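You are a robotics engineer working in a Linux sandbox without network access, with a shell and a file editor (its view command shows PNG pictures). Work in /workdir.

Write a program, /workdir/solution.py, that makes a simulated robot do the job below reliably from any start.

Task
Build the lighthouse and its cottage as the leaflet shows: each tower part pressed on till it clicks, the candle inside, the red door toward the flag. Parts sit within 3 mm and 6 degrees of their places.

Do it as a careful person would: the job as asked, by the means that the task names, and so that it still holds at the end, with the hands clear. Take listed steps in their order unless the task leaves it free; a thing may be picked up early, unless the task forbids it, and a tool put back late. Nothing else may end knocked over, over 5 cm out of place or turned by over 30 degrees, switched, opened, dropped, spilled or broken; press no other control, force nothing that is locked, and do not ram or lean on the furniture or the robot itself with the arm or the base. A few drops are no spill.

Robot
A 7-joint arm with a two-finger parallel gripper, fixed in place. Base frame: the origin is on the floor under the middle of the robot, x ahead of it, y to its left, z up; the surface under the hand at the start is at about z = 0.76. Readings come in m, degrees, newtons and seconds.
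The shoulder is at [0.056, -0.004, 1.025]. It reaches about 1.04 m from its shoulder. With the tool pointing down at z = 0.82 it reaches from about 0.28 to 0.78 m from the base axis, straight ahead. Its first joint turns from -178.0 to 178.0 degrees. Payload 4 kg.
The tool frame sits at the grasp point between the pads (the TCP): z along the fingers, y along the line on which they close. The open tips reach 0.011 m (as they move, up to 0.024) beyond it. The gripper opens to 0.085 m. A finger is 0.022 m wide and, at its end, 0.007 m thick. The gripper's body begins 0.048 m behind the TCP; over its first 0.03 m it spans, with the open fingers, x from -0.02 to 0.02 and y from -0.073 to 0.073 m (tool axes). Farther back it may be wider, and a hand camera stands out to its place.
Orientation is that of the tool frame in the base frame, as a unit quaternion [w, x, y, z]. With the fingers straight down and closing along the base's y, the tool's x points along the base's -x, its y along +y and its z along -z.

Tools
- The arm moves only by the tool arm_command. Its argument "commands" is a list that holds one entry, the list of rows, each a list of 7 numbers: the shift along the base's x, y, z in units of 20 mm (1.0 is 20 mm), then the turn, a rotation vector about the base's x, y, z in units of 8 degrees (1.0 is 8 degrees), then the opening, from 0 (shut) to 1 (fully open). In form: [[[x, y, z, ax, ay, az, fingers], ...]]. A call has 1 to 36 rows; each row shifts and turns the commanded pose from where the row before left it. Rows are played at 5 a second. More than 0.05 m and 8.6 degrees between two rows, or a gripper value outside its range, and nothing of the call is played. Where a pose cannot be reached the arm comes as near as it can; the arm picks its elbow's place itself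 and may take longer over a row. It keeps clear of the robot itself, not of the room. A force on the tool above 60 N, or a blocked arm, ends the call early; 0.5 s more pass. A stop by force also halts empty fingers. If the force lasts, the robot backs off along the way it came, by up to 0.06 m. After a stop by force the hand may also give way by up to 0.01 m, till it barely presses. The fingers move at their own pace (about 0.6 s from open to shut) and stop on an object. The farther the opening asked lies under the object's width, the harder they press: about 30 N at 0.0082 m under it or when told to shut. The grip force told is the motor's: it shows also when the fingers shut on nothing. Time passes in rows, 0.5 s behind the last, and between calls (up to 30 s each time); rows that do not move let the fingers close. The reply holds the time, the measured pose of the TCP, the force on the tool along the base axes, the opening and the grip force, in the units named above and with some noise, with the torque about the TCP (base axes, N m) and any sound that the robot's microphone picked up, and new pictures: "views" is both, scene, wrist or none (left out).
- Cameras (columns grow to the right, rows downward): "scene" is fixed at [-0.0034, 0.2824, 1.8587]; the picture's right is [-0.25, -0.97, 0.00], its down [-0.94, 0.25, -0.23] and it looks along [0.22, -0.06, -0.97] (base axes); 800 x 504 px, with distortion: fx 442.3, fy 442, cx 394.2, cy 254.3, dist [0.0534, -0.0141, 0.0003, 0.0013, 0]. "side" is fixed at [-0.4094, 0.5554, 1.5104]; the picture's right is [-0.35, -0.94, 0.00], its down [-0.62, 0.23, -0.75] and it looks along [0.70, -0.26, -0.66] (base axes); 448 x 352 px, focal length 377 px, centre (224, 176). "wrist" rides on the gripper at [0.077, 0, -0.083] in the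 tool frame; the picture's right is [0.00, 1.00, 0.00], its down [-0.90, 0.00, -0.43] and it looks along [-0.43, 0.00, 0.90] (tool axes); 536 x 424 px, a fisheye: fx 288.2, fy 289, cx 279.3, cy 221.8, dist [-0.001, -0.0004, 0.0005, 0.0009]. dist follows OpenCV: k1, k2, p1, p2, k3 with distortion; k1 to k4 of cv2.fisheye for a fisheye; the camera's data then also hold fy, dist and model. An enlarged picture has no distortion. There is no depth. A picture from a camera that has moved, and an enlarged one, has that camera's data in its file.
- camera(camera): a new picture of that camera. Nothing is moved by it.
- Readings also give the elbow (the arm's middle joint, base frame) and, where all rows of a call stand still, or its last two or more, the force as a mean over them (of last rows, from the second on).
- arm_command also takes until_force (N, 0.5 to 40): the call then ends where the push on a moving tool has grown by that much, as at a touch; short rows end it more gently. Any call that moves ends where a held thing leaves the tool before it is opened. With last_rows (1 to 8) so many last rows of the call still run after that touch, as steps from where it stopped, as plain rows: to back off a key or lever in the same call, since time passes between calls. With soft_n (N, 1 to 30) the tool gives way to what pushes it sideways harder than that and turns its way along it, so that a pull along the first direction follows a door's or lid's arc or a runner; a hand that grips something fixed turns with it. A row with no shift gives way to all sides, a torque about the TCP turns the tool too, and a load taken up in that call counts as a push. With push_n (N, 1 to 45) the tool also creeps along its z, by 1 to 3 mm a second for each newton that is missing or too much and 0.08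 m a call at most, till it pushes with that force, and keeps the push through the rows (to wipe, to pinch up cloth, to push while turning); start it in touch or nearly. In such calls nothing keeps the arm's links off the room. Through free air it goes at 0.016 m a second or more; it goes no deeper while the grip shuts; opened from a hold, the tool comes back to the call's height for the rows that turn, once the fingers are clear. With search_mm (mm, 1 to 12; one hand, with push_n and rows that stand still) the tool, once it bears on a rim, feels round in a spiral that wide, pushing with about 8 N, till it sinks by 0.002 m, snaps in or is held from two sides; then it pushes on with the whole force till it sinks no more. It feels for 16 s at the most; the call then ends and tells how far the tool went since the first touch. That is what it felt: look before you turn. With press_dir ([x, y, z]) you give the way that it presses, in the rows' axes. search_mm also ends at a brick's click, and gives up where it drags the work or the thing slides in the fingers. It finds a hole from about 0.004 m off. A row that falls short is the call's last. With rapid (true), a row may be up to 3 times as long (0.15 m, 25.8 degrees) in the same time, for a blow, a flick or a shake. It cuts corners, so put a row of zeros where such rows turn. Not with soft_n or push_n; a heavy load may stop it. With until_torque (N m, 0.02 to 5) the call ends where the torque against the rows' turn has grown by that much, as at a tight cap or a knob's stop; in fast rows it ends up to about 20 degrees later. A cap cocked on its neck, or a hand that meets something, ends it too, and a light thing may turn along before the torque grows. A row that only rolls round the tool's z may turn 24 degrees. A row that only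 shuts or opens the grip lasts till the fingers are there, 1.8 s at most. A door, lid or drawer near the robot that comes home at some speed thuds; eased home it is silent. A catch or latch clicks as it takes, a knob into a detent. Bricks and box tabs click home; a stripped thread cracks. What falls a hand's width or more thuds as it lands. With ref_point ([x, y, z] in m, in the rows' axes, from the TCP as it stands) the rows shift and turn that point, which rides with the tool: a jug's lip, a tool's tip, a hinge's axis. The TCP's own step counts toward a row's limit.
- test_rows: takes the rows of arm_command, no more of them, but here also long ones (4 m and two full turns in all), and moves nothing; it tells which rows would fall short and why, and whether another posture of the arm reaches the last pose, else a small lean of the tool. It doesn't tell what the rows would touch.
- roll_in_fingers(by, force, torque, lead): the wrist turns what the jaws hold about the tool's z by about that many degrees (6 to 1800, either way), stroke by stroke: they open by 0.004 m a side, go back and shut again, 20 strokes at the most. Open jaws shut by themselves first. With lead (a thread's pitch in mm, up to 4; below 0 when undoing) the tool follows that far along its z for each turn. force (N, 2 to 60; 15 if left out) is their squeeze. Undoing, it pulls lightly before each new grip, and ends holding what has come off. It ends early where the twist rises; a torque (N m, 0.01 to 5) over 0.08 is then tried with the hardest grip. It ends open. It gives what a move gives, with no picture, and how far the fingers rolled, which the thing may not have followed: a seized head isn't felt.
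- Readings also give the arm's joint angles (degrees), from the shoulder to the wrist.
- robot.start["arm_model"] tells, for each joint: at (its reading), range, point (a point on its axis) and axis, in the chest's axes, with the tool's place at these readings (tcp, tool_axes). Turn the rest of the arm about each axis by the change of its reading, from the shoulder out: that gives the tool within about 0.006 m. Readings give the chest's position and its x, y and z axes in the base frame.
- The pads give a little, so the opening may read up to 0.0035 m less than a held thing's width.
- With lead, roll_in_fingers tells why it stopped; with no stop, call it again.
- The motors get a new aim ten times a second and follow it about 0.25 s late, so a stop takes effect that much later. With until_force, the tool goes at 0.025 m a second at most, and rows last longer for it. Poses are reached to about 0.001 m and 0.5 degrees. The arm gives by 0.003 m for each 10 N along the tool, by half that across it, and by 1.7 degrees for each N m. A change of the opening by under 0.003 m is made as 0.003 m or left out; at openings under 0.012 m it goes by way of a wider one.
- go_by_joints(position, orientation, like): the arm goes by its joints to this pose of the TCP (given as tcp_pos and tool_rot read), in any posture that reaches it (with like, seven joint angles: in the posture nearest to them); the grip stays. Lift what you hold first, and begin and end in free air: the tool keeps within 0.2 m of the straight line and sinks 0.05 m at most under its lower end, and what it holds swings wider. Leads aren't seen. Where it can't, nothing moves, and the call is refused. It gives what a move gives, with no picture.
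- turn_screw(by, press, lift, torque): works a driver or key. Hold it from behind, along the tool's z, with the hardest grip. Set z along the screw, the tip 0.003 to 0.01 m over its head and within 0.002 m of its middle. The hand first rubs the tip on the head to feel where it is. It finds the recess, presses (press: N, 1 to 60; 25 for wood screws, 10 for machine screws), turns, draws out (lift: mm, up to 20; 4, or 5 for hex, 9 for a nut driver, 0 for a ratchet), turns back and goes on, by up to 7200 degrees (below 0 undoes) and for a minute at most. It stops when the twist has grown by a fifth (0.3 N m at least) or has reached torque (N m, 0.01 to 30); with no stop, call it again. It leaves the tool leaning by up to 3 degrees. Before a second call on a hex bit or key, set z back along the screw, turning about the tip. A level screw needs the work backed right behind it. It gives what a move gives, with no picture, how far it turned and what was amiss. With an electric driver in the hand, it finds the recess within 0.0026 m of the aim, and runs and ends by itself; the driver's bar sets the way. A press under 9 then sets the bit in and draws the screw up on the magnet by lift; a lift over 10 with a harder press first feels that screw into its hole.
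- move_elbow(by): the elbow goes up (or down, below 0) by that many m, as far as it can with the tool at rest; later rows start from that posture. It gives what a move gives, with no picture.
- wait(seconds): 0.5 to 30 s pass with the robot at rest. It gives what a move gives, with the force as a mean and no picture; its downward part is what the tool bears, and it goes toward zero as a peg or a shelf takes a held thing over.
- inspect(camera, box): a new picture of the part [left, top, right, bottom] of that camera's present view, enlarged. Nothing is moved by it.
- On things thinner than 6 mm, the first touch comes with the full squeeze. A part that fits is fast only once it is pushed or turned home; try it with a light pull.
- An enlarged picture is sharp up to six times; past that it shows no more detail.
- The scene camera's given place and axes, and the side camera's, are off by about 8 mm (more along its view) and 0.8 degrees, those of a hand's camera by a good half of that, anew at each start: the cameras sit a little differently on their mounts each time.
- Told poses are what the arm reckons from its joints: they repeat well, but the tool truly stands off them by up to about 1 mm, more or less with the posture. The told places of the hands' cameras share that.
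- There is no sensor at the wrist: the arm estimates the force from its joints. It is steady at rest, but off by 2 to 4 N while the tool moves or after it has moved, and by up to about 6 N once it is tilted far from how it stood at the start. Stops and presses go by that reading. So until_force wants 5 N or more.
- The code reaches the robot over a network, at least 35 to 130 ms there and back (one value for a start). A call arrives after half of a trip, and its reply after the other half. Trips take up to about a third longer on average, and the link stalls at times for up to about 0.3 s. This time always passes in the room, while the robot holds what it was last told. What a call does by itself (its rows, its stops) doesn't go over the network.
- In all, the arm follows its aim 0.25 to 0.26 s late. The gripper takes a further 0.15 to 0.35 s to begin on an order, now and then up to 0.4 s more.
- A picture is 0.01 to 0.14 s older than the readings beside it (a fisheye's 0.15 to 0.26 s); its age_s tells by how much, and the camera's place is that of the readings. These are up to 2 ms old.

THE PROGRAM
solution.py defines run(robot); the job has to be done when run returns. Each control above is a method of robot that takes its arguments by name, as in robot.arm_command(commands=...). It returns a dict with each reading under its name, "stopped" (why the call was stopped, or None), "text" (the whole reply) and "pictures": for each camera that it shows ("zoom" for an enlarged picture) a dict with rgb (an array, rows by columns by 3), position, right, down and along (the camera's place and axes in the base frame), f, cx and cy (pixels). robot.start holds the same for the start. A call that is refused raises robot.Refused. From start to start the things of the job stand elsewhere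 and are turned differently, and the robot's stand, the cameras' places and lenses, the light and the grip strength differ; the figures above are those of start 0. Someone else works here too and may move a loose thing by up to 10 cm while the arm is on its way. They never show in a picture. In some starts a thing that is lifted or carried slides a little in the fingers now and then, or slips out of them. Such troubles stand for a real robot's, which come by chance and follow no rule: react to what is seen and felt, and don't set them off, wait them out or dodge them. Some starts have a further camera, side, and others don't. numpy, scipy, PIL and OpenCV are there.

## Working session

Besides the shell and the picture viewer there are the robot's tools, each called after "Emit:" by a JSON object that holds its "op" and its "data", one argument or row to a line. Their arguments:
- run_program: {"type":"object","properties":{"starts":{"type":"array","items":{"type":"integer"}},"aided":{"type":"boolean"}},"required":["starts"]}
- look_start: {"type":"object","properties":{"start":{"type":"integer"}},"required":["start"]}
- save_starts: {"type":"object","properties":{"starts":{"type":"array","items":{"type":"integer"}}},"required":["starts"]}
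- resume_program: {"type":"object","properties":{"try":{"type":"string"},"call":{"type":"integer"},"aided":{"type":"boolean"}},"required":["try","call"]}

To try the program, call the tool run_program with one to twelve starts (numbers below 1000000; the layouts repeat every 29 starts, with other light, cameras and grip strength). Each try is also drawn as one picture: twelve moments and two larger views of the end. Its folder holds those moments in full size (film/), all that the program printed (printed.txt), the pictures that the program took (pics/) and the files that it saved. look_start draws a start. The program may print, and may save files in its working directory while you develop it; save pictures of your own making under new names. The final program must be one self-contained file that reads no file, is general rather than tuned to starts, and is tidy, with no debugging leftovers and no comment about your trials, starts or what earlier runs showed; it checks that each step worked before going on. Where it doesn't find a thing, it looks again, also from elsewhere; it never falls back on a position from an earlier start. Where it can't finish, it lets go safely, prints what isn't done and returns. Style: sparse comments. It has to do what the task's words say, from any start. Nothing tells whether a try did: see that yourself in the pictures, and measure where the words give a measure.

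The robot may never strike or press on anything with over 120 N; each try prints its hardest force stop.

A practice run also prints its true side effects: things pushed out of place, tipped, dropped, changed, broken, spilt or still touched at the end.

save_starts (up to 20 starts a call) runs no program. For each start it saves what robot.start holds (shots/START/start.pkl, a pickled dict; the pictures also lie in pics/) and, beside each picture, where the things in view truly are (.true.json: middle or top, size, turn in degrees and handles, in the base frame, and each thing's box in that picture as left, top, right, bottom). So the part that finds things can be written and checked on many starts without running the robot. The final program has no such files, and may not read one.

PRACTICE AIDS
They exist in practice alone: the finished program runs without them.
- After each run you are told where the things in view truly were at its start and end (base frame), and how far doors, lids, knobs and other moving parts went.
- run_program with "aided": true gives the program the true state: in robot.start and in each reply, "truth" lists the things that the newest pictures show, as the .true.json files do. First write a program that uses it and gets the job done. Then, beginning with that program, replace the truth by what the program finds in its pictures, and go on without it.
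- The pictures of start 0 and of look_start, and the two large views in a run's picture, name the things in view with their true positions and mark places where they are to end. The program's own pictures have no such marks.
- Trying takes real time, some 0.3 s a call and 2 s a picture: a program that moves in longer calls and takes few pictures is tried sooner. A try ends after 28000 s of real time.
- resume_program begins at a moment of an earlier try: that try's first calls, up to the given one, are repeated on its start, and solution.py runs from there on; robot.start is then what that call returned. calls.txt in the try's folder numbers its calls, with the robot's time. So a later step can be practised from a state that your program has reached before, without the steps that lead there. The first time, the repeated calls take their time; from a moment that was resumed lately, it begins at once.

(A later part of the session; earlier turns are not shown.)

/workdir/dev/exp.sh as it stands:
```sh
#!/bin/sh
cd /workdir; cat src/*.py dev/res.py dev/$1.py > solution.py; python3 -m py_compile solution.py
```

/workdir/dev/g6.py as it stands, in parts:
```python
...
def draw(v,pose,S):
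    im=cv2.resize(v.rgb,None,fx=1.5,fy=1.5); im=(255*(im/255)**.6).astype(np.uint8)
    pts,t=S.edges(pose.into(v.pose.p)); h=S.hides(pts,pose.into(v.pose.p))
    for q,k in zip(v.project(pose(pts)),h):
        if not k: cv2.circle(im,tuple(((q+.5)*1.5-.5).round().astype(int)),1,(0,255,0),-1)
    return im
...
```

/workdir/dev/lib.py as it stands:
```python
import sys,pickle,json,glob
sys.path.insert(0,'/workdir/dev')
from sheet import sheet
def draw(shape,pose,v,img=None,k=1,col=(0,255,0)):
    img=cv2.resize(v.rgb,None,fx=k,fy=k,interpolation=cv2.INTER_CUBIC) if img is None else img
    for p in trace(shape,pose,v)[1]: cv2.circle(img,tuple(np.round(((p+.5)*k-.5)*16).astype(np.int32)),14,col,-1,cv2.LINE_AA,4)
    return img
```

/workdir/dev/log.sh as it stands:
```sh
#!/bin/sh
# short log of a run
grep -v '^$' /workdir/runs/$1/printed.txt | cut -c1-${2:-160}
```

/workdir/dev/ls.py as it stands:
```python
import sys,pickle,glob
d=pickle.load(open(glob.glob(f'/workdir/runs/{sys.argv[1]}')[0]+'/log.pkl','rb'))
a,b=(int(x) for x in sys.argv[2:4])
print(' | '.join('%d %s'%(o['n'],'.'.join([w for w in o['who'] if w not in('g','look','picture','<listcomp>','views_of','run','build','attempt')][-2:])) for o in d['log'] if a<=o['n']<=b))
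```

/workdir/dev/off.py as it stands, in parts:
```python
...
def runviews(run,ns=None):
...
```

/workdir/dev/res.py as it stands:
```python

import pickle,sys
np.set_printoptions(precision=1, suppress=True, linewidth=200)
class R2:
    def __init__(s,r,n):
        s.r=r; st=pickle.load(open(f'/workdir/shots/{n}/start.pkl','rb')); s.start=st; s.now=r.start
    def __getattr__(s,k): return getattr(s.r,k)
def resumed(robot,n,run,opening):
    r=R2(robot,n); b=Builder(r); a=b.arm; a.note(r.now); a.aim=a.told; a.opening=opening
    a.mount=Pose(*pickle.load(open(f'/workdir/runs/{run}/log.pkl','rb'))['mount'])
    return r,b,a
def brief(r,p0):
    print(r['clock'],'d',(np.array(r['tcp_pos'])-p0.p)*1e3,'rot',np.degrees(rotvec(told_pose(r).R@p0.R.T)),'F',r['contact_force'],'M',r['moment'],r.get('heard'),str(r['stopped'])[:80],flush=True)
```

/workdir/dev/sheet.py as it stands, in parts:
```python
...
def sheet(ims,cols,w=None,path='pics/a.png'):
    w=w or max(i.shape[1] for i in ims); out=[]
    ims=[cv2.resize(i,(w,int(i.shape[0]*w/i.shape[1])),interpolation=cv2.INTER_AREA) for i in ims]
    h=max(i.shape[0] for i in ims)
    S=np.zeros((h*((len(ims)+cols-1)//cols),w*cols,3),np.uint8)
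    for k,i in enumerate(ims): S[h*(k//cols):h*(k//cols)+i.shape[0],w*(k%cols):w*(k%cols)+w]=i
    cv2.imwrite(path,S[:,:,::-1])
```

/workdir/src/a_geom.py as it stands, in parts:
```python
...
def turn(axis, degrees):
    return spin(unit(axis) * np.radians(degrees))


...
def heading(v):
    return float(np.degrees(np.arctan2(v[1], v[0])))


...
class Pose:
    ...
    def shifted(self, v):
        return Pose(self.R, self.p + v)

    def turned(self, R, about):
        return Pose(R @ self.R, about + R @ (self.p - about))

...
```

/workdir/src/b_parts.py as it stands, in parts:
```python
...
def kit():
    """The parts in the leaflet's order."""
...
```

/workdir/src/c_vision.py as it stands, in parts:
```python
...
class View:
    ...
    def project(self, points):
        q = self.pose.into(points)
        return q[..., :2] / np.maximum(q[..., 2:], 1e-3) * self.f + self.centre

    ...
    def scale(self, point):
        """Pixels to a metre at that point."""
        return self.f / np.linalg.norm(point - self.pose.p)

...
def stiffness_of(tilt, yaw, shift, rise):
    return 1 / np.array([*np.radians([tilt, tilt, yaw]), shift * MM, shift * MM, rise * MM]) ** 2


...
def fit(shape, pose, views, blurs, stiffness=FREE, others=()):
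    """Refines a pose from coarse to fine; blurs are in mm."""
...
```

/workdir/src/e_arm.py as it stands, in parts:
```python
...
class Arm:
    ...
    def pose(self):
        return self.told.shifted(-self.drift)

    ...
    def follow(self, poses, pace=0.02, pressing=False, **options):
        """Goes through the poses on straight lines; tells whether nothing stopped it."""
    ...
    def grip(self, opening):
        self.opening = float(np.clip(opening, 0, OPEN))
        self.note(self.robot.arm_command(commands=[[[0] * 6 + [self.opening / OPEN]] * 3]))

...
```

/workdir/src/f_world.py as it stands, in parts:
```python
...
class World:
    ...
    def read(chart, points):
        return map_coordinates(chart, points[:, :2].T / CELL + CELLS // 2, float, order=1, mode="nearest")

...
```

View /workdir/runs/014_start6/film.png

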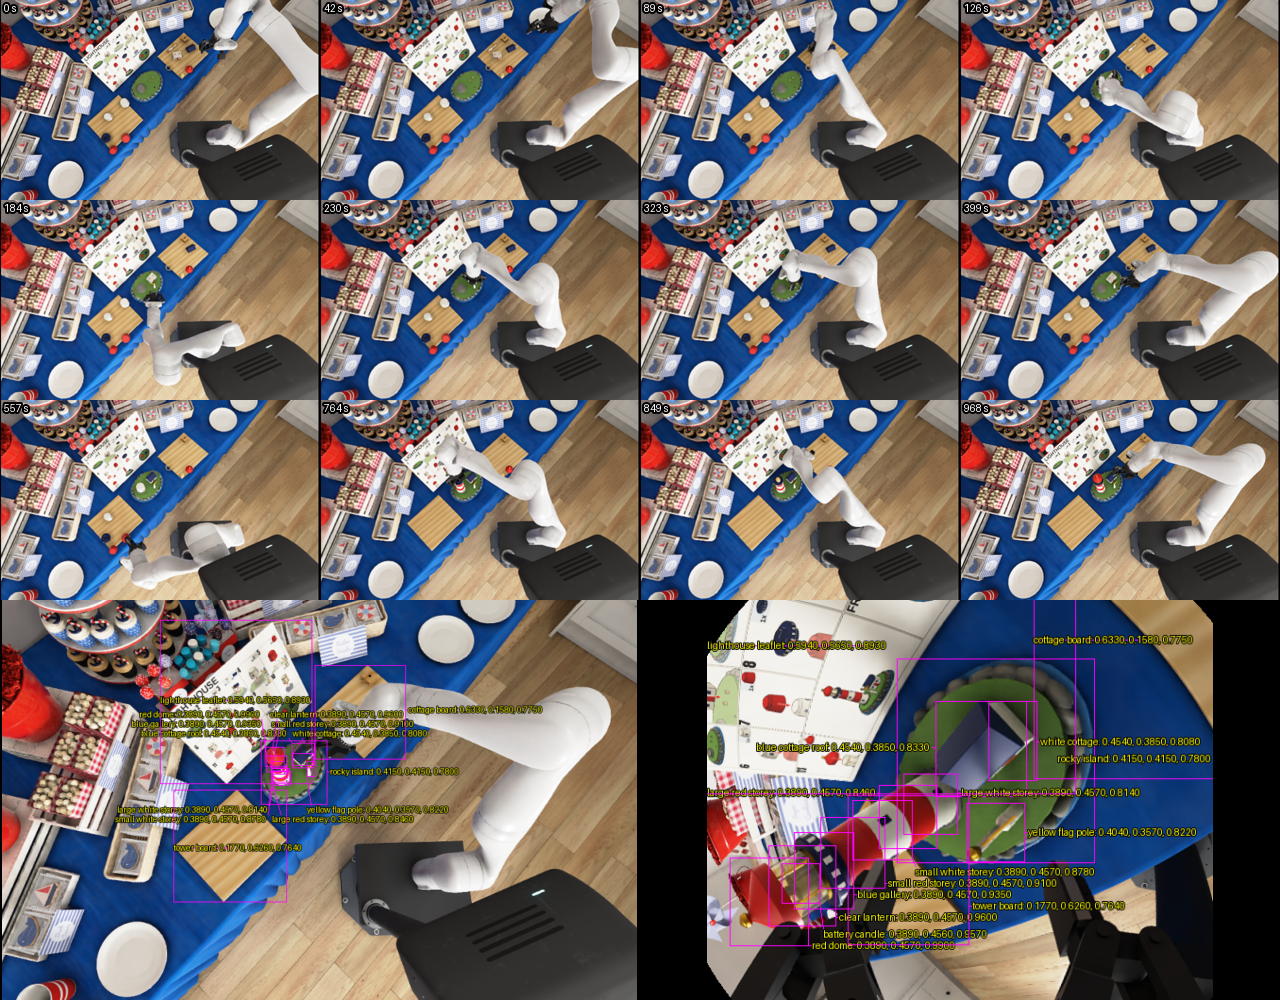

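```bash
cd /workdir; dev/log.sh 014_start6 140 | grep -v "island True\|to_seat\|took\|reach"
```

```text
  18   26 gauge True [-1.  -2.   0.7] -0.4 mount [ 0.6  0.  -0.1] [1.5 1.  3.8]
  30   42 survey 31s boards 2 holder True missing []
  30   42 == cottage
  39   83  confirm cottage True d[-0.4  1.   0.7] tilt 0.1/0 yaw -83/-83.0 0.58
  48   96  LOST cottage
  54  103  grasp change [0.2 0.  0.1] [-0.1  0.3  0.3] 0.68 d[ 0.1  1.4 -0.1] tilt 0.2/1 yaw -45/-45.0
  57  106  grasp change [-0.  0. -0.] [-0. -0.  0.] 0.65 d[-0.4  1.  -0.1] tilt 0.2/1 yaw -45/-45.0
  61  111  lined up [-0.5  0.2 13.2] 0.4 F [0.3 0.  0.2]
  63  116    push 11 False [-0.7 -0.2  0.5] F [ 0.1  0.6 10.5]
  63  116  slid True [-0.7 -0.2  0.5] F [ 0.1  0.6 10.5]
  67  122 == cottage
  76  135  confirm cottage True d[-0.2  1.   0.6] tilt 0.5/0 yaw -44/-44.0 0.61 seat [0.6 0.1 0.5 0.4]
  76  135 == flag
  82  143  confirm flag True d[-0.1  1.6  0.8] tilt 90.0/90 yaw 38/38.0 0.61
  90  155  LOST flag
  95  162  grasp change [-0.6 -0.  -0.3] [ 1.9  0.2 -0.8] 0.56 d[-1.4  1.9 -1.1] tilt 0.2/0 yaw 78/76.0
  98  165  grasp change [ 0.7 -0.2 -1.1] [ 0.9  0.1 -0.5] 0.55 d[-1.   1.8 -1. ] tilt 0.4/0 yaw 77/74.0
 100  167  lined up [-0.3  0.2 20.3] 0.4 F [ 0.9 -0.7 -0.8]
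 102  173    push 11 False [ 0.2  0.1 -1.2] F [ 0.4 -1.6  8.5]
 102  173  slid True [ 0.2  0.1 -1.2] F [ 0.4 -1.6  8.5]
 106  180 == flag
 113  193  confirm flag True d[-0.6  1.6  0.4] tilt 0.2/0 yaw 74/73.0 0.51 seat [  0.6   0.2   0.2 118.9]
 122  208  LOST flag
 126  217 == flag
 132  226  confirm flag True d[-1.   0.6  0.9] tilt 0.1/0 yaw -50/-47.0 0.45 seat [0.9 0.3 0.1 5.1]
 140  238  LOST flag
 145  246 == flag
 151  254  confirm flag True d[-1.4  1.6 -0.7] tilt 0.3/0 yaw -28/-25.0 0.47 seat [ 1.1  1.4  0.3 16.6]
 161  268  LOST flag
 165  275 == flag
 171  284  confirm flag True d[-0.2  1.   0.6] tilt 0.2/0 yaw -25/-22.0 0.51 seat [ 1.3  0.   0.2 20. ]
 179  298  LOST flag
 183  305 == flag
 189  312  confirm flag True d[-0.5  1.   0.8] tilt 0.2/0 yaw -76/-74.0 0.44 seat [ 1.2  0.2  0.2 31.8]
 198  325  LOST flag
 202  332 == flag
 208  339  confirm flag True d[-0.1  1.5  0.7] tilt 0.1/0 yaw -70/-68.0 0.49 seat [ 1.2  0.1  0.1 25.7]
 217  353  LOST flag
 221  360 == flag
 227  369  confirm flag True d[-0.1  1.   0.6] tilt 0.1/0 yaw -23/-21.0 0.49 seat [ 1.1  0.1  0.1 21.3]
 235  383  LOST flag
 239  390 == flag
 245  398  confirm flag True d[-0.4  0.9  0.8] tilt 0.1/0 yaw -49/-47.0 0.45 seat [1.4 0.2 0.1 4.6]
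 256  413  LOST flag
 260  420 == flag
 266  430  confirm flag True d[-0.8  1.   0.3] tilt 0.1/0 yaw -44/-41.0 0.46 seat [1.2 0.3 0.1 1. ]
 266  430 == roof
 273  442  confirm roof True d[-0.8  1.2 -0. ] tilt 0.4/0 yaw 118/118.0 0.59
 284  457  LOST roof
 289  462  grasp change [-0.7 -0.2 -0.4] [-0.2 -0.6  0.1] 0.59 d[-1.   0.9  0.1] tilt 0.9/1 yaw 135/135.0
 292  468  grasp change [-0.1  0.1 -0.2] [ 0.1 -0.2  0.1] 0.62 d[-0.2  1.4  0.7] tilt 0.5/1 yaw 135/135.0
 294  470  lined up [ 0.1  0.1 11.1] 0.4 F [-0.3  0.7  0.1]
 296  474    push 11 False [-0.2  0.3  0.3] F [-0.2  0.9  9.8]
 296  474  slid True [-0.2  0.3  0.3] F [-0.2  0.9  9.8]
 300  481 == roof
 306  489  confirm roof True d[-0.5  1.   0.4] tilt 0.6/0 yaw -45/135.0 0.51 seat [0.3 0.4 0.6 0.5]
 306  489 == large white storey
 312  501  confirm large white storey True d[-0.3  1.2  0.7] tilt 0.1/0 yaw 18/107.0 0.53
 323  516  LOST large white storey
 328  520  grasp change [0.7 0.1 1.9] [-0.3  0.3 -0. ] 0.71 d[0.3 1.9 0.3] tilt 0.4/0 yaw 45/132.0
 331  524  grasp change [ 0.1 -0.2  0.1] [ 0.1  0.1 -0. ] 0.72 d[0.1 1.9 0.2] tilt 0.1/0 yaw 45/132.0
 333  526  lined up [-0.3 -0.  10.7] 0.4 F [-1.6 -1.2 -0.2]
 335  531    push 11 False [ 0.1 -0.   1.1] F [-2.6 -0.9 11.8]
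 335  531  slid True [ 0.1 -0.   1.1] F [-2.6 -0.9 11.8]
 336  533    stop: None heard: snap F [-3.2, -1.3, 21.8] gap 0.056
 336  533    push 22 False [-0.3  0.1 -0. ] F [-3.2 -1.3 21.8]
 337  536  press True 1 [-0.3  0.1 -0. ] 0.7
 340  540 == large white storey
 346  549  confirm large white storey True d[-0.4  1.5 -0.2] tilt 0.0/0 yaw 134/132.0 0.64 seat [0.4 0.2 0.  1.5]
 346  549 == large red storey
 352  561  confirm large red storey True d[ 0.7  1.7 -0.4] tilt 17.2/17 yaw -4/-73.0 0.60
 360  576  LOST large red storey
 365  581  grasp change [ 0.1  0.1 -0.4] [-0.5  0.5  0. ] 0.68 d[0.4 1.6 0.8] tilt 0.6/0 yaw 0/-70.0
 368  584  grasp change [-0.1 -0.1 -0. ] [ 0.1  0.  -0. ] 0.68 d[0.3 1.4 0.8] tilt 0.1/0 yaw 0/-70.0
 368  584  lined up [ 0.1  0.  10.8] 0.3 F [-0.6 -0.2  0. ]
 370  589    push 11 False [0.4 0.2 1.3] F [-0.1 -1.2 10.7]
 370  589  slid True [0.4 0.2 1.3] F [-0.1 -1.2 10.7]
 371  592    stop: None heard: snap F [-0.4, -1.5, 21.6] gap 0.0518
 371  592    push 22 False [0.4 0.  0.4] F [-0.4 -1.5 21.6]
 372  594  press True 2 [0.4 0.  0.5] 0.2
 375  599 == large red storey
 381  606  confirm large red storey True d[-0.1  1.3 -0.3] tilt 0.2/0 yaw 1/-70.0 0.66 seat [0.7 0.3 0.2 0. ]
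 381  606 == small white storey
 387  616  confirm small white storey True d[0.4 0.8 0.9] tilt 0.1/0 yaw 82/-5.0 0.60
 395  628  LOST small white storey
 400  633  grasp change [ 0.1 -0.3 -0.2] [ 0.2  0.6 -0. ] 0.65 d[-0.3  1.8  1.1] tilt 0.6/0 yaw 46/-42.0
 403  637  grasp change [-0.2  0.2 -0.2] [-0.1 -0.1  0. ] 0.68 d[-0.2  2.1  1. ] tilt 0.4/0 yaw 46/-42.0
 405  639  lined up [ 0.  -0.1 10.7] 0.2 F [-0.1 -1.  -0.4]
 407  643    push 11 False [-0.1 -0.4  1.3] F [-0.1 -0.9 10.3]
 407  643  slid True [-0.1 -0.4  1.3] F [-0.1 -0.9 10.3]
 408  646    stop: None heard: snap F [-0.7, -0.9, 21.0] gap 0.0483
 408  646    push 22 False [-0.1 -0.2  0. ] F [-0.7 -0.9 21. ]
 409  649  press True 3 [-0.1 -0.5  0.1] 0.5
 412  653 == small white storey
 418  661  confirm small white storey True d[-0.1  1.3  0.3] tilt 0.1/0 yaw -40/-42.0 0.64 seat [0.8 0.1 0.1 4.5]
 418  661 == small red storey
 424  674  confirm small red storey True d[ 1.   0.6 -0.2] tilt 17.5/18 yaw -4/-9.0 0.51
 436  690  LOST small red storey
 441  696  grasp change [-0.6 -0.3 -0.1] [-0.2  0.1  0. ] 0.61 d[-0.6  1.6  0.7] tilt 0.6/0 yaw 16/10.0
 444  700  grasp change [0.2 0.1 0.1] [-0.   0.1  0. ] 0.62 d[0.2 1.8 0.6] tilt 0.3/0 yaw 16/10.0
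 446  702  lined up [-0.2 -0.1 10.8] 0.2 F [-1.8  0.4  0.8]
 448  706    push 11 False [-0.3  0.5  1.5] F [-0.8 -0.5 11. ]
 448  706  slid True [-0.3  0.5  1.5] F [-0.8 -0.5 11. ]
 449  709    stop: None heard: snap F [-1.0, -0.3, 21.7] gap 0.0442
 449  709    push 22 False [-0.4 -0.1  0.2] F [-1.  -0.3 21.7]
 450  712  press True 4 [-0.9 -0.6  0.3] 0.6
 453  716 == small red storey
 459  724  confirm small red storey True d[-0.5  1.   0.2] tilt 0.0/0 yaw -44/10.0 0.64 seat [0.6 0.1 0.  0. ]
 459  724 == gallery
 465  735  confirm gallery True d[ 0.5  1.8 -0.1] tilt 0.7/0 yaw 0/-38.0 0.49
 476  750  LOST gallery
 481  756  grasp change [-0.   0.4  5.5] [-0.4 -0.   0. ] 0.43 d[ 0.4  1.3 -0. ] tilt 0.7/1 yaw -44/-82.0
 484  760  grasp change [-0.  -0.4 -0.1] [ 0.2 -0.   0. ] 0.41 d[0.4 2.  0.5] tilt 0.2/0 yaw -44/-82.0
 486  762  lined up [-0.1 -0.  10.9] 0.2 F [ 0.1 -1.9 -0.7]
 488  766    push 11 False [-0.4  0.2  2.1] F [-0.1 -1.4 11.2]
 488  766  slid True [-0.4  0.2  2.1] F [-0.1 -1.4 11.2]
 489  769    stop: None heard: snap F [-0.9, -1.3, 21.1] gap 0.0576
 489  769    push 22 False [-0.  -0.4  0.9] F [-0.9 -1.3 21.1]
 490  771  press True 5 [-0.4 -0.7  1. ] 1.2
 493  775 == gallery
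 499  783  confirm gallery True d[-0.5  1.2 -0.9] tilt 0.3/0 yaw -44/-81.0 0.51 seat [0.6 0.3 0.3 0. ]
 499  783 == candle
 505  793  confirm candle True d[-0.6  1.8  0.6] tilt 0.4/0 yaw 0/132.0 0.54
 513  805  LOST candle
 518  810  grasp change [ 0.1 -0.  -0.1] [ 0.1  0.2 -0. ] 0.42 d[-0.4  1.  -0.1] tilt 0.4/0 yaw 30/162.0
 521  814  grasp change [-0.1 -0.   0.2] [-0.   0.5 -0. ] 0.44 d[-0.5  1.   0.5] tilt 0.6/0 yaw 31/162.0
 522  815  lined up [-0.3 -0.2 10.7] 0.4 F [ 0.  -1.1  0.5]
 524  820    push 11 False [ 0.   0.3 -0.1] F [-0.6 -2.   9.9]
 524  820  slid True [ 0.   0.3 -0.1] F [-0.6 -2.   9.9]
 528  826 == candle
 534  834  confirm candle True d[-0.4  1.7 -0. ] tilt 0.7/0 yaw 31/162.0 0.51 seat [0.3 0.1 0.7 0. ]
 534  834 == lantern
 540  844  confirm lantern True d[-0.4  2.2  0.2] tilt 22.7/23 yaw 2/33.0 0.67
 548  856  LOST lantern
 553  864  grasp change [-0.2 -0.1  0.3] [-0.6 -0.1 -0. ] 0.58 d[0.1 1.3 0.1] tilt 0.6/1 yaw 91/123.0
 556  868  grasp change [ 0.2  0.  -0.3] [ 0.5  0.1 -0. ] 0.61 d[-0.1  1.4  0.1] tilt 0.3/0 yaw 91/123.0
 557  869  lined up [-0.1 -0.2 11.6] 0.4 F [-1.2  0.4 -0.5]
 559  874    push 11 False [-0.4  0.7  0.8] F [-1.3 -0.6 10.7]
 559  874  slid True [-0.4  0.7  0.8] F [-1.3 -0.6 10.7]
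 560  876    stop: None heard: snap F [-0.4, -1.3, 21.2] gap 0.0406
 560  876    push 22 False [-0.2 -0.3 -0.3] F [-0.4 -1.3 21.2]
 561  879  press True 6 [-0.5 -0.8 -0.1] 0.7
 564  883 == lantern
 570  891  confirm lantern True d[-0.6  1.  -0. ] tilt 0.6/0 yaw 91/123.0 0.60 seat [0.9 0.3 0.6 0. ]
 570  891 == dome
 576  901  confirm dome True d[ 0.   1.6 -0.3] tilt 0.1/0 yaw 0/-162.0 0.69
 586  916  LOST dome
 591  922  grasp change [ 0.1  0.2 -1.4] [0.5 0.6 0. ] 0.49 d[-0.2  1.2  1. ] tilt 1.2/1 yaw 31/-120.0
 594  926  grasp change [ 0.2 -0.2 -0. ] [ 0.1  0.  -0. ] 0.45 d[0.  1.3 0.7] tilt 0.4/0 yaw 31/-119.0
 595  927  lined up [ 0.1  0.  11.7] 0.4 F [-0.4 -1.8 -1.2]
 597  932    push 11 False [-0.3  1.   1.1] F [-0.3 -2.4 10.5]
 597  932  slid True [-0.3  1.   1.1] F [-0.3 -2.4 10.5]
 598  934    stop: None heard: snap F [-0.4, -2.9, 21.4] gap 0.0509
 598  934    push 22 False [0.1 0.6 0.1] F [-0.4 -2.9 21.4]
 599  937  press True 7 [-0.1 -0.3  0.1] 0.5
 602  941 == dome
 608  949  confirm dome True d[-0.6  1.4 -0.1] tilt 0.1/0 yaw 31/-120.0 0.63 seat [0.5 0.5 0.1 0. ]
 608  949 == flag
 614  959  confirm flag True d[-1.1  1.4 -0.3] tilt 0.2/0 yaw -43/-41.0 0.43 seat [1.2 1.5 0.2 1. ]
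 614  959 == roof
 620  968  confirm roof True d[-0.5  1.3 -0.2] tilt 1.1/0 yaw -45/135.0 0.51 seat [0.8 0.3 1.1 0.5]
 620  968 END cpu 69 []
```

```bash
cd /workdir && dev/log.sh 014_start6 170 | grep -A3 "confirm flag" | grep -v "LOST\|^--" | sed -n 4,40p | cut -c1-140; dev/log.sh 014_start0 170 | grep -A3 "confirm flag" | grep -v "LOST\|^--" | sed -n 4,40p| cut -c1-140; python3 dev/ls.py 014_start6 126 190
```

```text
 113  193  confirm flag True d[-0.6  1.6  0.4] tilt 0.2/0 yaw 74/73.0 0.51 seat [  0.6   0.2   0.2 118.9]
 121  206  reach d[-0.3  1.4  0.5] tilt 0.2/0 yaw 75/73.0 tool err [-0.1  0.1  0.5] F [ 0.6 -1.   1.3] q [ 33.  40. -24.  92.  19.  52.  26.
 122  208  took gap 8.3
 132  226  confirm flag True d[-1.   0.6  0.9] tilt 0.1/0 yaw -50/-47.0 0.45 seat [0.9 0.3 0.1 5.1]
 139  236  reach d[-0.9  0.6  0.8] tilt 0.2/0 yaw -50/-47.0 tool err [0.2 0.  0.3] F [-1.3 -0.1  0.6] q [ 52.  37.   8.  93.  -6.  50. -52.]
 140  238  took gap 8.3
 151  254  confirm flag True d[-1.4  1.6 -0.7] tilt 0.3/0 yaw -28/-25.0 0.47 seat [ 1.1  1.4  0.3 16.6]
 160  266  reach d[-0.3  1.9  0.3] tilt 0.3/0 yaw -23/-25.0 tool err [0.5 0.2 0.1] F [0.4 1.  0.6] q [ 47.  37.  -1.  93.   1.  50. -32.]
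 161  268  took gap 8.3
 171  284  confirm flag True d[-0.2  1.   0.6] tilt 0.2/0 yaw -25/-22.0 0.51 seat [ 1.3  0.   0.2 20. ]
 178  296  reach d[0.  0.8 0.8] tilt 0.1/0 yaw -25/-22.0 tool err [ 0.4  0.4 -0.3] F [-0.8  0.6  0.7] q [ 31.  40. -26.  92.  21.  53.  50.]
 179  298  took gap 9.3
 189  312  confirm flag True d[-0.5  1.   0.8] tilt 0.2/0 yaw -76/-74.0 0.44 seat [ 1.2  0.2  0.2 31.8]
 197  324  reach d[0.8 1.  0.7] tilt 0.1/0 yaw -72/-74.0 tool err [-0.4 -0.1  0. ] F [-0.5 -0.3  0.3] q [ 40.  38. -13.  93.  10.  51.  12.]
 198  325  took gap 9.0
 208  339  confirm flag True d[-0.1  1.5  0.7] tilt 0.1/0 yaw -70/-68.0 0.49 seat [ 1.2  0.1  0.1 25.7]
 216  351  reach d[-0.2  1.7  0.8] tilt 0.1/0 yaw -70/-68.0 tool err [0.1 0.1 0.1] F [-0.7 -0.2  0.8] q [ 53.  37.   9.  93.  -7.  51. -72.]
 217  353  took gap 9.0
 227  369  confirm flag True d[-0.1  1.   0.6] tilt 0.1/0 yaw -23/-21.0 0.49 seat [ 1.1  0.1  0.1 21.3]
 234  381  reach d[0.1 1.  0.7] tilt 0.1/0 yaw -23/-21.0 tool err [0.5 0.  0.2] F [-1.6 -0.1  0.8] q [ 26.  42. -34.  92.  27.  54.  66.]
 235  383  took gap 9.0
 245  398  confirm flag True d[-0.4  0.9  0.8] tilt 0.1/0 yaw -49/-47.0 0.45 seat [1.4 0.2 0.1 4.6]
 255  411  reach d[-0.5  0.9  0.9] tilt 0.1/0 yaw -49/-47.0 tool err [-0.5  0.1 -0.3] F [-0.6  0.3  0. ] q [ 48.  37.   1.  93.  -1.  50. -9
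 256  413  took gap 9.3
 266  430  confirm flag True d[-0.8  1.   0.3] tilt 0.1/0 yaw -44/-41.0 0.46 seat [1.2 0.3 0.1 1. ]
 266  430 == roof
 273  442  confirm roof True d[-0.8  1.2 -0. ] tilt 0.4/0 yaw 118/118.0 0.59
 273  442  to_seat w60 pitch 0 tip [0. 0. 2.] | tilt 0 roll 19 op 78 c0.00 | tilt 0 roll 5 op 78 c0.00 | 0.52 0.1s
 614  959  confirm flag True d[-1.1  1.4 -0.3] tilt 0.2/0 yaw -43/-41.0 0.43 seat [1.2 1.5 0.2 1. ]
 614  959 == roof
 620  968  confirm roof True d[-0.5  1.3 -0.2] tilt 1.1/0 yaw -45/135.0 0.51 seat [0.8 0.3 1.1 0.5]
 620  968 END cpu 69 []
 110  189  confirm flag True d[0.3 1.4 1.1] tilt 0.2/0 yaw 25/25.0 0.45 seat [ 0.1  0.3  0.2 75. ]
 118  201  reach d[0.1 1.9 0.7] tilt 0.1/0 yaw 27/25.0 tool err [ 0.4  0.3 -0.2] F [-0.1 -0.1  1.2] q [ 56.  30.  24. 110. -17.  44.  14.]
 119  202  took gap 8.8
 131  224  confirm flag True d[-0.5  3.2 -1.8] tilt 0.2/0 yaw -54/-52.0 0.40 seat [1.7 2.6 0.2 3.9]
 140  236  reach d[ 0.2  2.1 -1.7] tilt 0.5/0 yaw -53/-52.0 tool err [-0.   0.2 -0.9] F [-1.6  0.   0.1] q [ 62.  32.  34. 110. -25.  46. -2
 141  237  took gap 6.3
 152  254  confirm flag True d[-0.2  1.   0.7] tilt 0.3/0 yaw -23/-21.0 0.48 seat [ 0.4  0.   0.3 26.6]
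 163  269  reach d[-0.2  2.   1.1] tilt 0.1/0 yaw -21/-21.0 tool err [ 0.3 -0.   0. ] F [-0.2 -0.2  1.6] q [ 55.  29.  22. 110. -16.  43.  -
 164  271  took gap 8.8
 174  287  confirm flag True d[-0.5  1.3  0.6] tilt 0.2/0 yaw -27/-25.0 0.48 seat [ 0.4  0.2  0.2 23. ]
 183  301  reach d[-0.6  1.3  0.6] tilt 0.3/0 yaw -27/-25.0 tool err [-0.2  0.2  0. ] F [-2.5  0.4  0.8] q [ 50.  29.  16. 110. -12.  42.  8
 184  303  took gap 6.3
 195  319  confirm flag True d[-1.1  2.1  0.4] tilt 0.1/0 yaw -86/-84.0 0.44 seat [ 0.4  0.4  0.1 36.3]
 205  333  reach d[-0.2  2.4  0.6] tilt 0.2/0 yaw -82/-84.0 tool err [0.1 0.1 0.1] F [-0.7 -1.8  0.3] q [ 56.  30.  24. 110. -17.  44.  41.]
 206  335  took gap 9.1
 217  351  confirm flag True d[-0.6  2.   0.7] tilt 0.2/0 yaw -79/-77.0 0.46 seat [ 0.2  0.   0.2 29.5]
 223  360  reach d[-0.7  2.   0.9] tilt 0.1/0 yaw -80/-77.0 tool err [ 0.2  0.1 -0.8] F [-0.8  0.3 -0.5] q [ 66.  32.  38. 110. -27.  47. -5
 224  362  took gap 8.8
 234  378  confirm flag True d[-0.1  2.   1.3] tilt 0.2/0 yaw -21/-19.0 0.48 seat [ 0.5  0.5  0.2 29. ]
 242  392  reach d[-0.1  1.9  1.3] tilt 0.2/0 yaw -21/-19.0 tool err [-0.  -0.   0.3] F [-0.8  0.   0.7] q [ 47.  29.  12. 109.  -8.  43. 10
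 243  394  took gap 8.4
 255  412  confirm flag True d[0.2 1.7 0.6] tilt 0.2/0 yaw -55/-57.0 0.44 seat [0.6 0.1 0.2 4.8]
 260  421  reach d[-0.1  2.   0.8] tilt 0.1/0 yaw -55/-57.0 tool err [ 0.3 -0.1 -0.5] F [ 0.  -0.7  0.4] q [ 53.  30.  19. 109. -14.  44.  5
 261  423  took gap 8.4
 272  439  confirm flag True d[-0.1  1.2  0.6] tilt 0.2/0 yaw -73/-71.0 0.47 seat [ 0.2  0.1  0.2 23.1]
 278  448  reach d[-0.2  1.2  0.7] tilt 0.2/0 yaw -73/-71.0 tool err [-0.2 -0.5 -0.4] F [ 0.5 -0.2  1.7] q [ 72.  35.  49. 111. -35.  50. -6
 279  450  took gap 8.8
 290  467  confirm flag True d[-0.1  1.9  1.1] tilt 0.2/0 yaw -50/-48.0 0.47 seat [0.3 0.4 0.2 0.4]
 290  467 == roof
 296  477  confirm roof True d[ 0.4  1.7 -0.1] tilt 0.2/0 yaw 73/73.0 0.58
 296  477  to_seat w60 pitch 0 tip [0. 0. 3.] | tilt 0 roll -11 op 78 c0.00 | tilt 0 roll 8 op 78 c0.00 | 0.52 0.0s
 665 1027  confirm flag True d[-0.1  2.   1. ] tilt 0.2/0 yaw -50/-48.0 0.45 seat [1.  0.2 0.2 0.5]
 665 1027 == roof
 671 1037  confirm roof True d[-0.1  1.9  0.3] tilt 1.1/0 yaw 129/130.0 0.44 seat [0.5 0.1 1.1 0.8]
 671 1037 END cpu 72 []
129 locate.confirm | 132 locate.confirm | 135 take.reach_for | 148 locate.confirm | 151 locate.confirm | 154 take.reach_for | 168 locate.confirm | 171 locate.confirm | 174 take.reach_for | 186 locate.confirm | 189 locate.confirm
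```

```bash
cd /workdir && cat > dev/x2.py <<'EOF'

def run(robot):
    r,b,a=resumed(robot,6,'014_start6',0.02); p0=a.told; a.opening=a.gap
    def T(tag):
        rep=r.inspect(camera='wrist',box=[150,100,410,360]); t=[t for t in rep['truth'] if 'flag' in t['name']]
        print(tag,t and (t[0]['yaw'],t[0]['centre'],t[0]['tilt']),'gap',a.gap,'F',a.force,'toolyaw %.1f'%heading(a.told.R[:,0]),flush=True)
    op=a.gap
    T('start')
    for shut in (0,0.006,0):
        a.grip(shut); T('shut %s'%shut)
        t=a.pose; a.follow([t.turned(turn(Z,20),t.p)]); T('turned')
        a.grip(op); T('open')
        a.follow([t])
    a.follow([a.pose.shifted(Z*.04)]); T('up')
EOF
dev/exp.sh x2
```

```text
(no output)
```

Emit:
{"op": "resume_program", "data": {
  "try": "014_start6",
  "call": 139,
  "aided": true
}}

```text
start 6: the program ran to its end; ended at 257 s after 24 calls; force stops 0; side effects: none; picture: runs/015_start6/film.png
truly, at the start (base frame, m): rocky island middle [0.415, 0.415, 0.78], turned -44.0 degrees; battery candle middle [0.476, 0.174, 0.785], turned 132.0 degrees; white cottage middle [0.624, 0.203, 0.787], turned -83.0 degrees; blue cottage roof middle [0.679, 0.101, 0.782], turned 118.0 degrees; yellow flag pole middle [0.698, 0.242, 0.773], turned 38.0 degrees; large white storey middle [0.296, 0.565, 0.788], turned 107.0 degrees; large red storey middle [0.068, 0.553, 0.787], turned -73.0 degrees; small white storey middle [0.207, 0.669, 0.788], turned -5.0 degrees; small red storey middle [0.001, 0.63, 0.786], turned -9.0 degrees; blue gallery middle [0.075, 0.676, 0.781], turned -38.0 degrees; clear lantern middle [0.534, 0.264, 0.785], turned 33.0 degrees; red dome middle [0.52, 0.123, 0.788], turned -162.0 degrees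; cottage board middle [0.633, 0.158, 0.775], turned -47.0 degrees
truly, at the end (base frame, m): rocky island middle [0.415, 0.415, 0.78], turned -44.0 degrees; battery candle middle [0.476, 0.174, 0.785], turned 132.0 degrees; white cottage middle [0.454, 0.385, 0.808], turned -44.0 degrees; blue cottage roof middle [0.679, 0.101, 0.782], turned 118.0 degrees; yellow flag pole middle [0.406, 0.372, 0.822], turned 26.0 degrees; large white storey middle [0.296, 0.565, 0.788], turned 107.0 degrees; large red storey middle [0.068, 0.553, 0.787], turned -73.0 degrees; small white storey middle [0.207, 0.669, 0.788], turned -5.0 degrees; small red storey middle [0.001, 0.63, 0.786], turned -9.0 degrees; blue gallery middle [0.075, 0.676, 0.781], turned -38.0 degrees; clear lantern middle [0.534, 0.263, 0.785], turned 33.0 degrees; red dome middle [0.52, 0.123, 0.788], turned -162.0 degrees; lighthouse leaflet middle [0.594, 0.565, 0.893], turned -45.0 degrees; cottage board middle [0.633, 0.158, 0.775], turned -47.0 degrees; tower board middle [0.177, 0.626, 0.764], turned -47.0 degrees
start (-47.0, [0.403, 0.356, 0.822], 0) gap 0.024 F [-1.3 -0.1  0.6] toolyaw -9.6
shut 0 (-26.0, [0.407, 0.36, 0.822], 2) gap 0.009 F [-1.5 -0.2  0.6] toolyaw -9.6
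turned (-6.0, [0.408, 0.365, 0.822], 2) gap 0.009 F [-1.  -0.1  0. ] toolyaw 10.4
open (-6.0, [0.407, 0.364, 0.822], 0) gap 0.024 F [-0.9  0.1  0. ] toolyaw 10.4
shut 0.006 (-6.0, [0.407, 0.364, 0.823], 0) gap 0.009 F [ 0.4 -0.9 -0.4] toolyaw -9.6
turned (14.0, [0.406, 0.369, 0.823], 0) gap 0.009 F [-0.4 -0.1  0.5] toolyaw 10.3
open (14.0, [0.406, 0.369, 0.822], 0) gap 0.024 F [-0.5  0.   0.5] toolyaw 10.3
shut 0 (5.0, [0.407, 0.367, 0.823], 0) gap 0.009 F [0.  0.8 0.8] toolyaw -9.5
turned (25.0, [0.406, 0.371, 0.823], 0) gap 0.009 F [-0.6 -1.5 -0.6] toolyaw 10.4
open (26.0, [0.406, 0.372, 0.822], 0) gap 0.0243 F [-0.4 -1.6 -0.6] toolyaw 10.4
up (26.0, [0.406, 0.372, 0.822], 0) gap 0.0243 F [-0.8  0.5  0.6] toolyaw -9.3
```

```bash
cd /workdir && cat > dev/g8.py <<'EOF'
exec(open('/workdir/dev/off.py').read())
K={p.name:p for p in kit()}; S=K['flag'].shape; ims=[]
for run,ns in (('014_start6',(129,132,135)),('014_start6',(186,189,192,193))):
    V=runviews(run,ns); vs=list(V.values()); t=vs[0].T['yellow flag pole']
    pose=Pose(turn(Z,t['yaw']),[.4015,.3675,.7735]); print(t)
    pose=fit(S,pose,vs[:2],(3,2,1.5,1,.7,.5,.3),stiffness_of(1,5,5,5)); print(pose.p,heading(pose.R[:,0]))
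    for v in vs:
        im=draw(S,pose,v,k=3); c=((v.project(pose([.01,0,.07]))+.5)*3).astype(int); h=int(.035*v.scale(pose([0,0,.08]))*3)
        ims.append(np.pad(im,((h,h),(h,h),(0,0)))[c[1]:c[1]+2*h,c[0]:c[0]+2*h])
sheet(ims,3,520)
EOF
python3 dev/g8.py
```

```text
{'name': 'yellow flag pole', 'centre': [0.403, 0.356, 0.822], 'size': [0.04, 0.013, 0.099], 'yaw': -47.0, 'tilt': 0, 'foot_top_z': [0.773, 0.872]}
[0.39 0.37 0.77] -45.336439782251105
{'name': 'yellow flag pole', 'centre': [0.397, 0.353, 0.822], 'size': [0.04, 0.013, 0.099], 'yaw': -74.0, 'tilt': 0, 'foot_top_z': [0.773, 0.872]}
[0.39 0.37 0.77] -54.46604442525919
```

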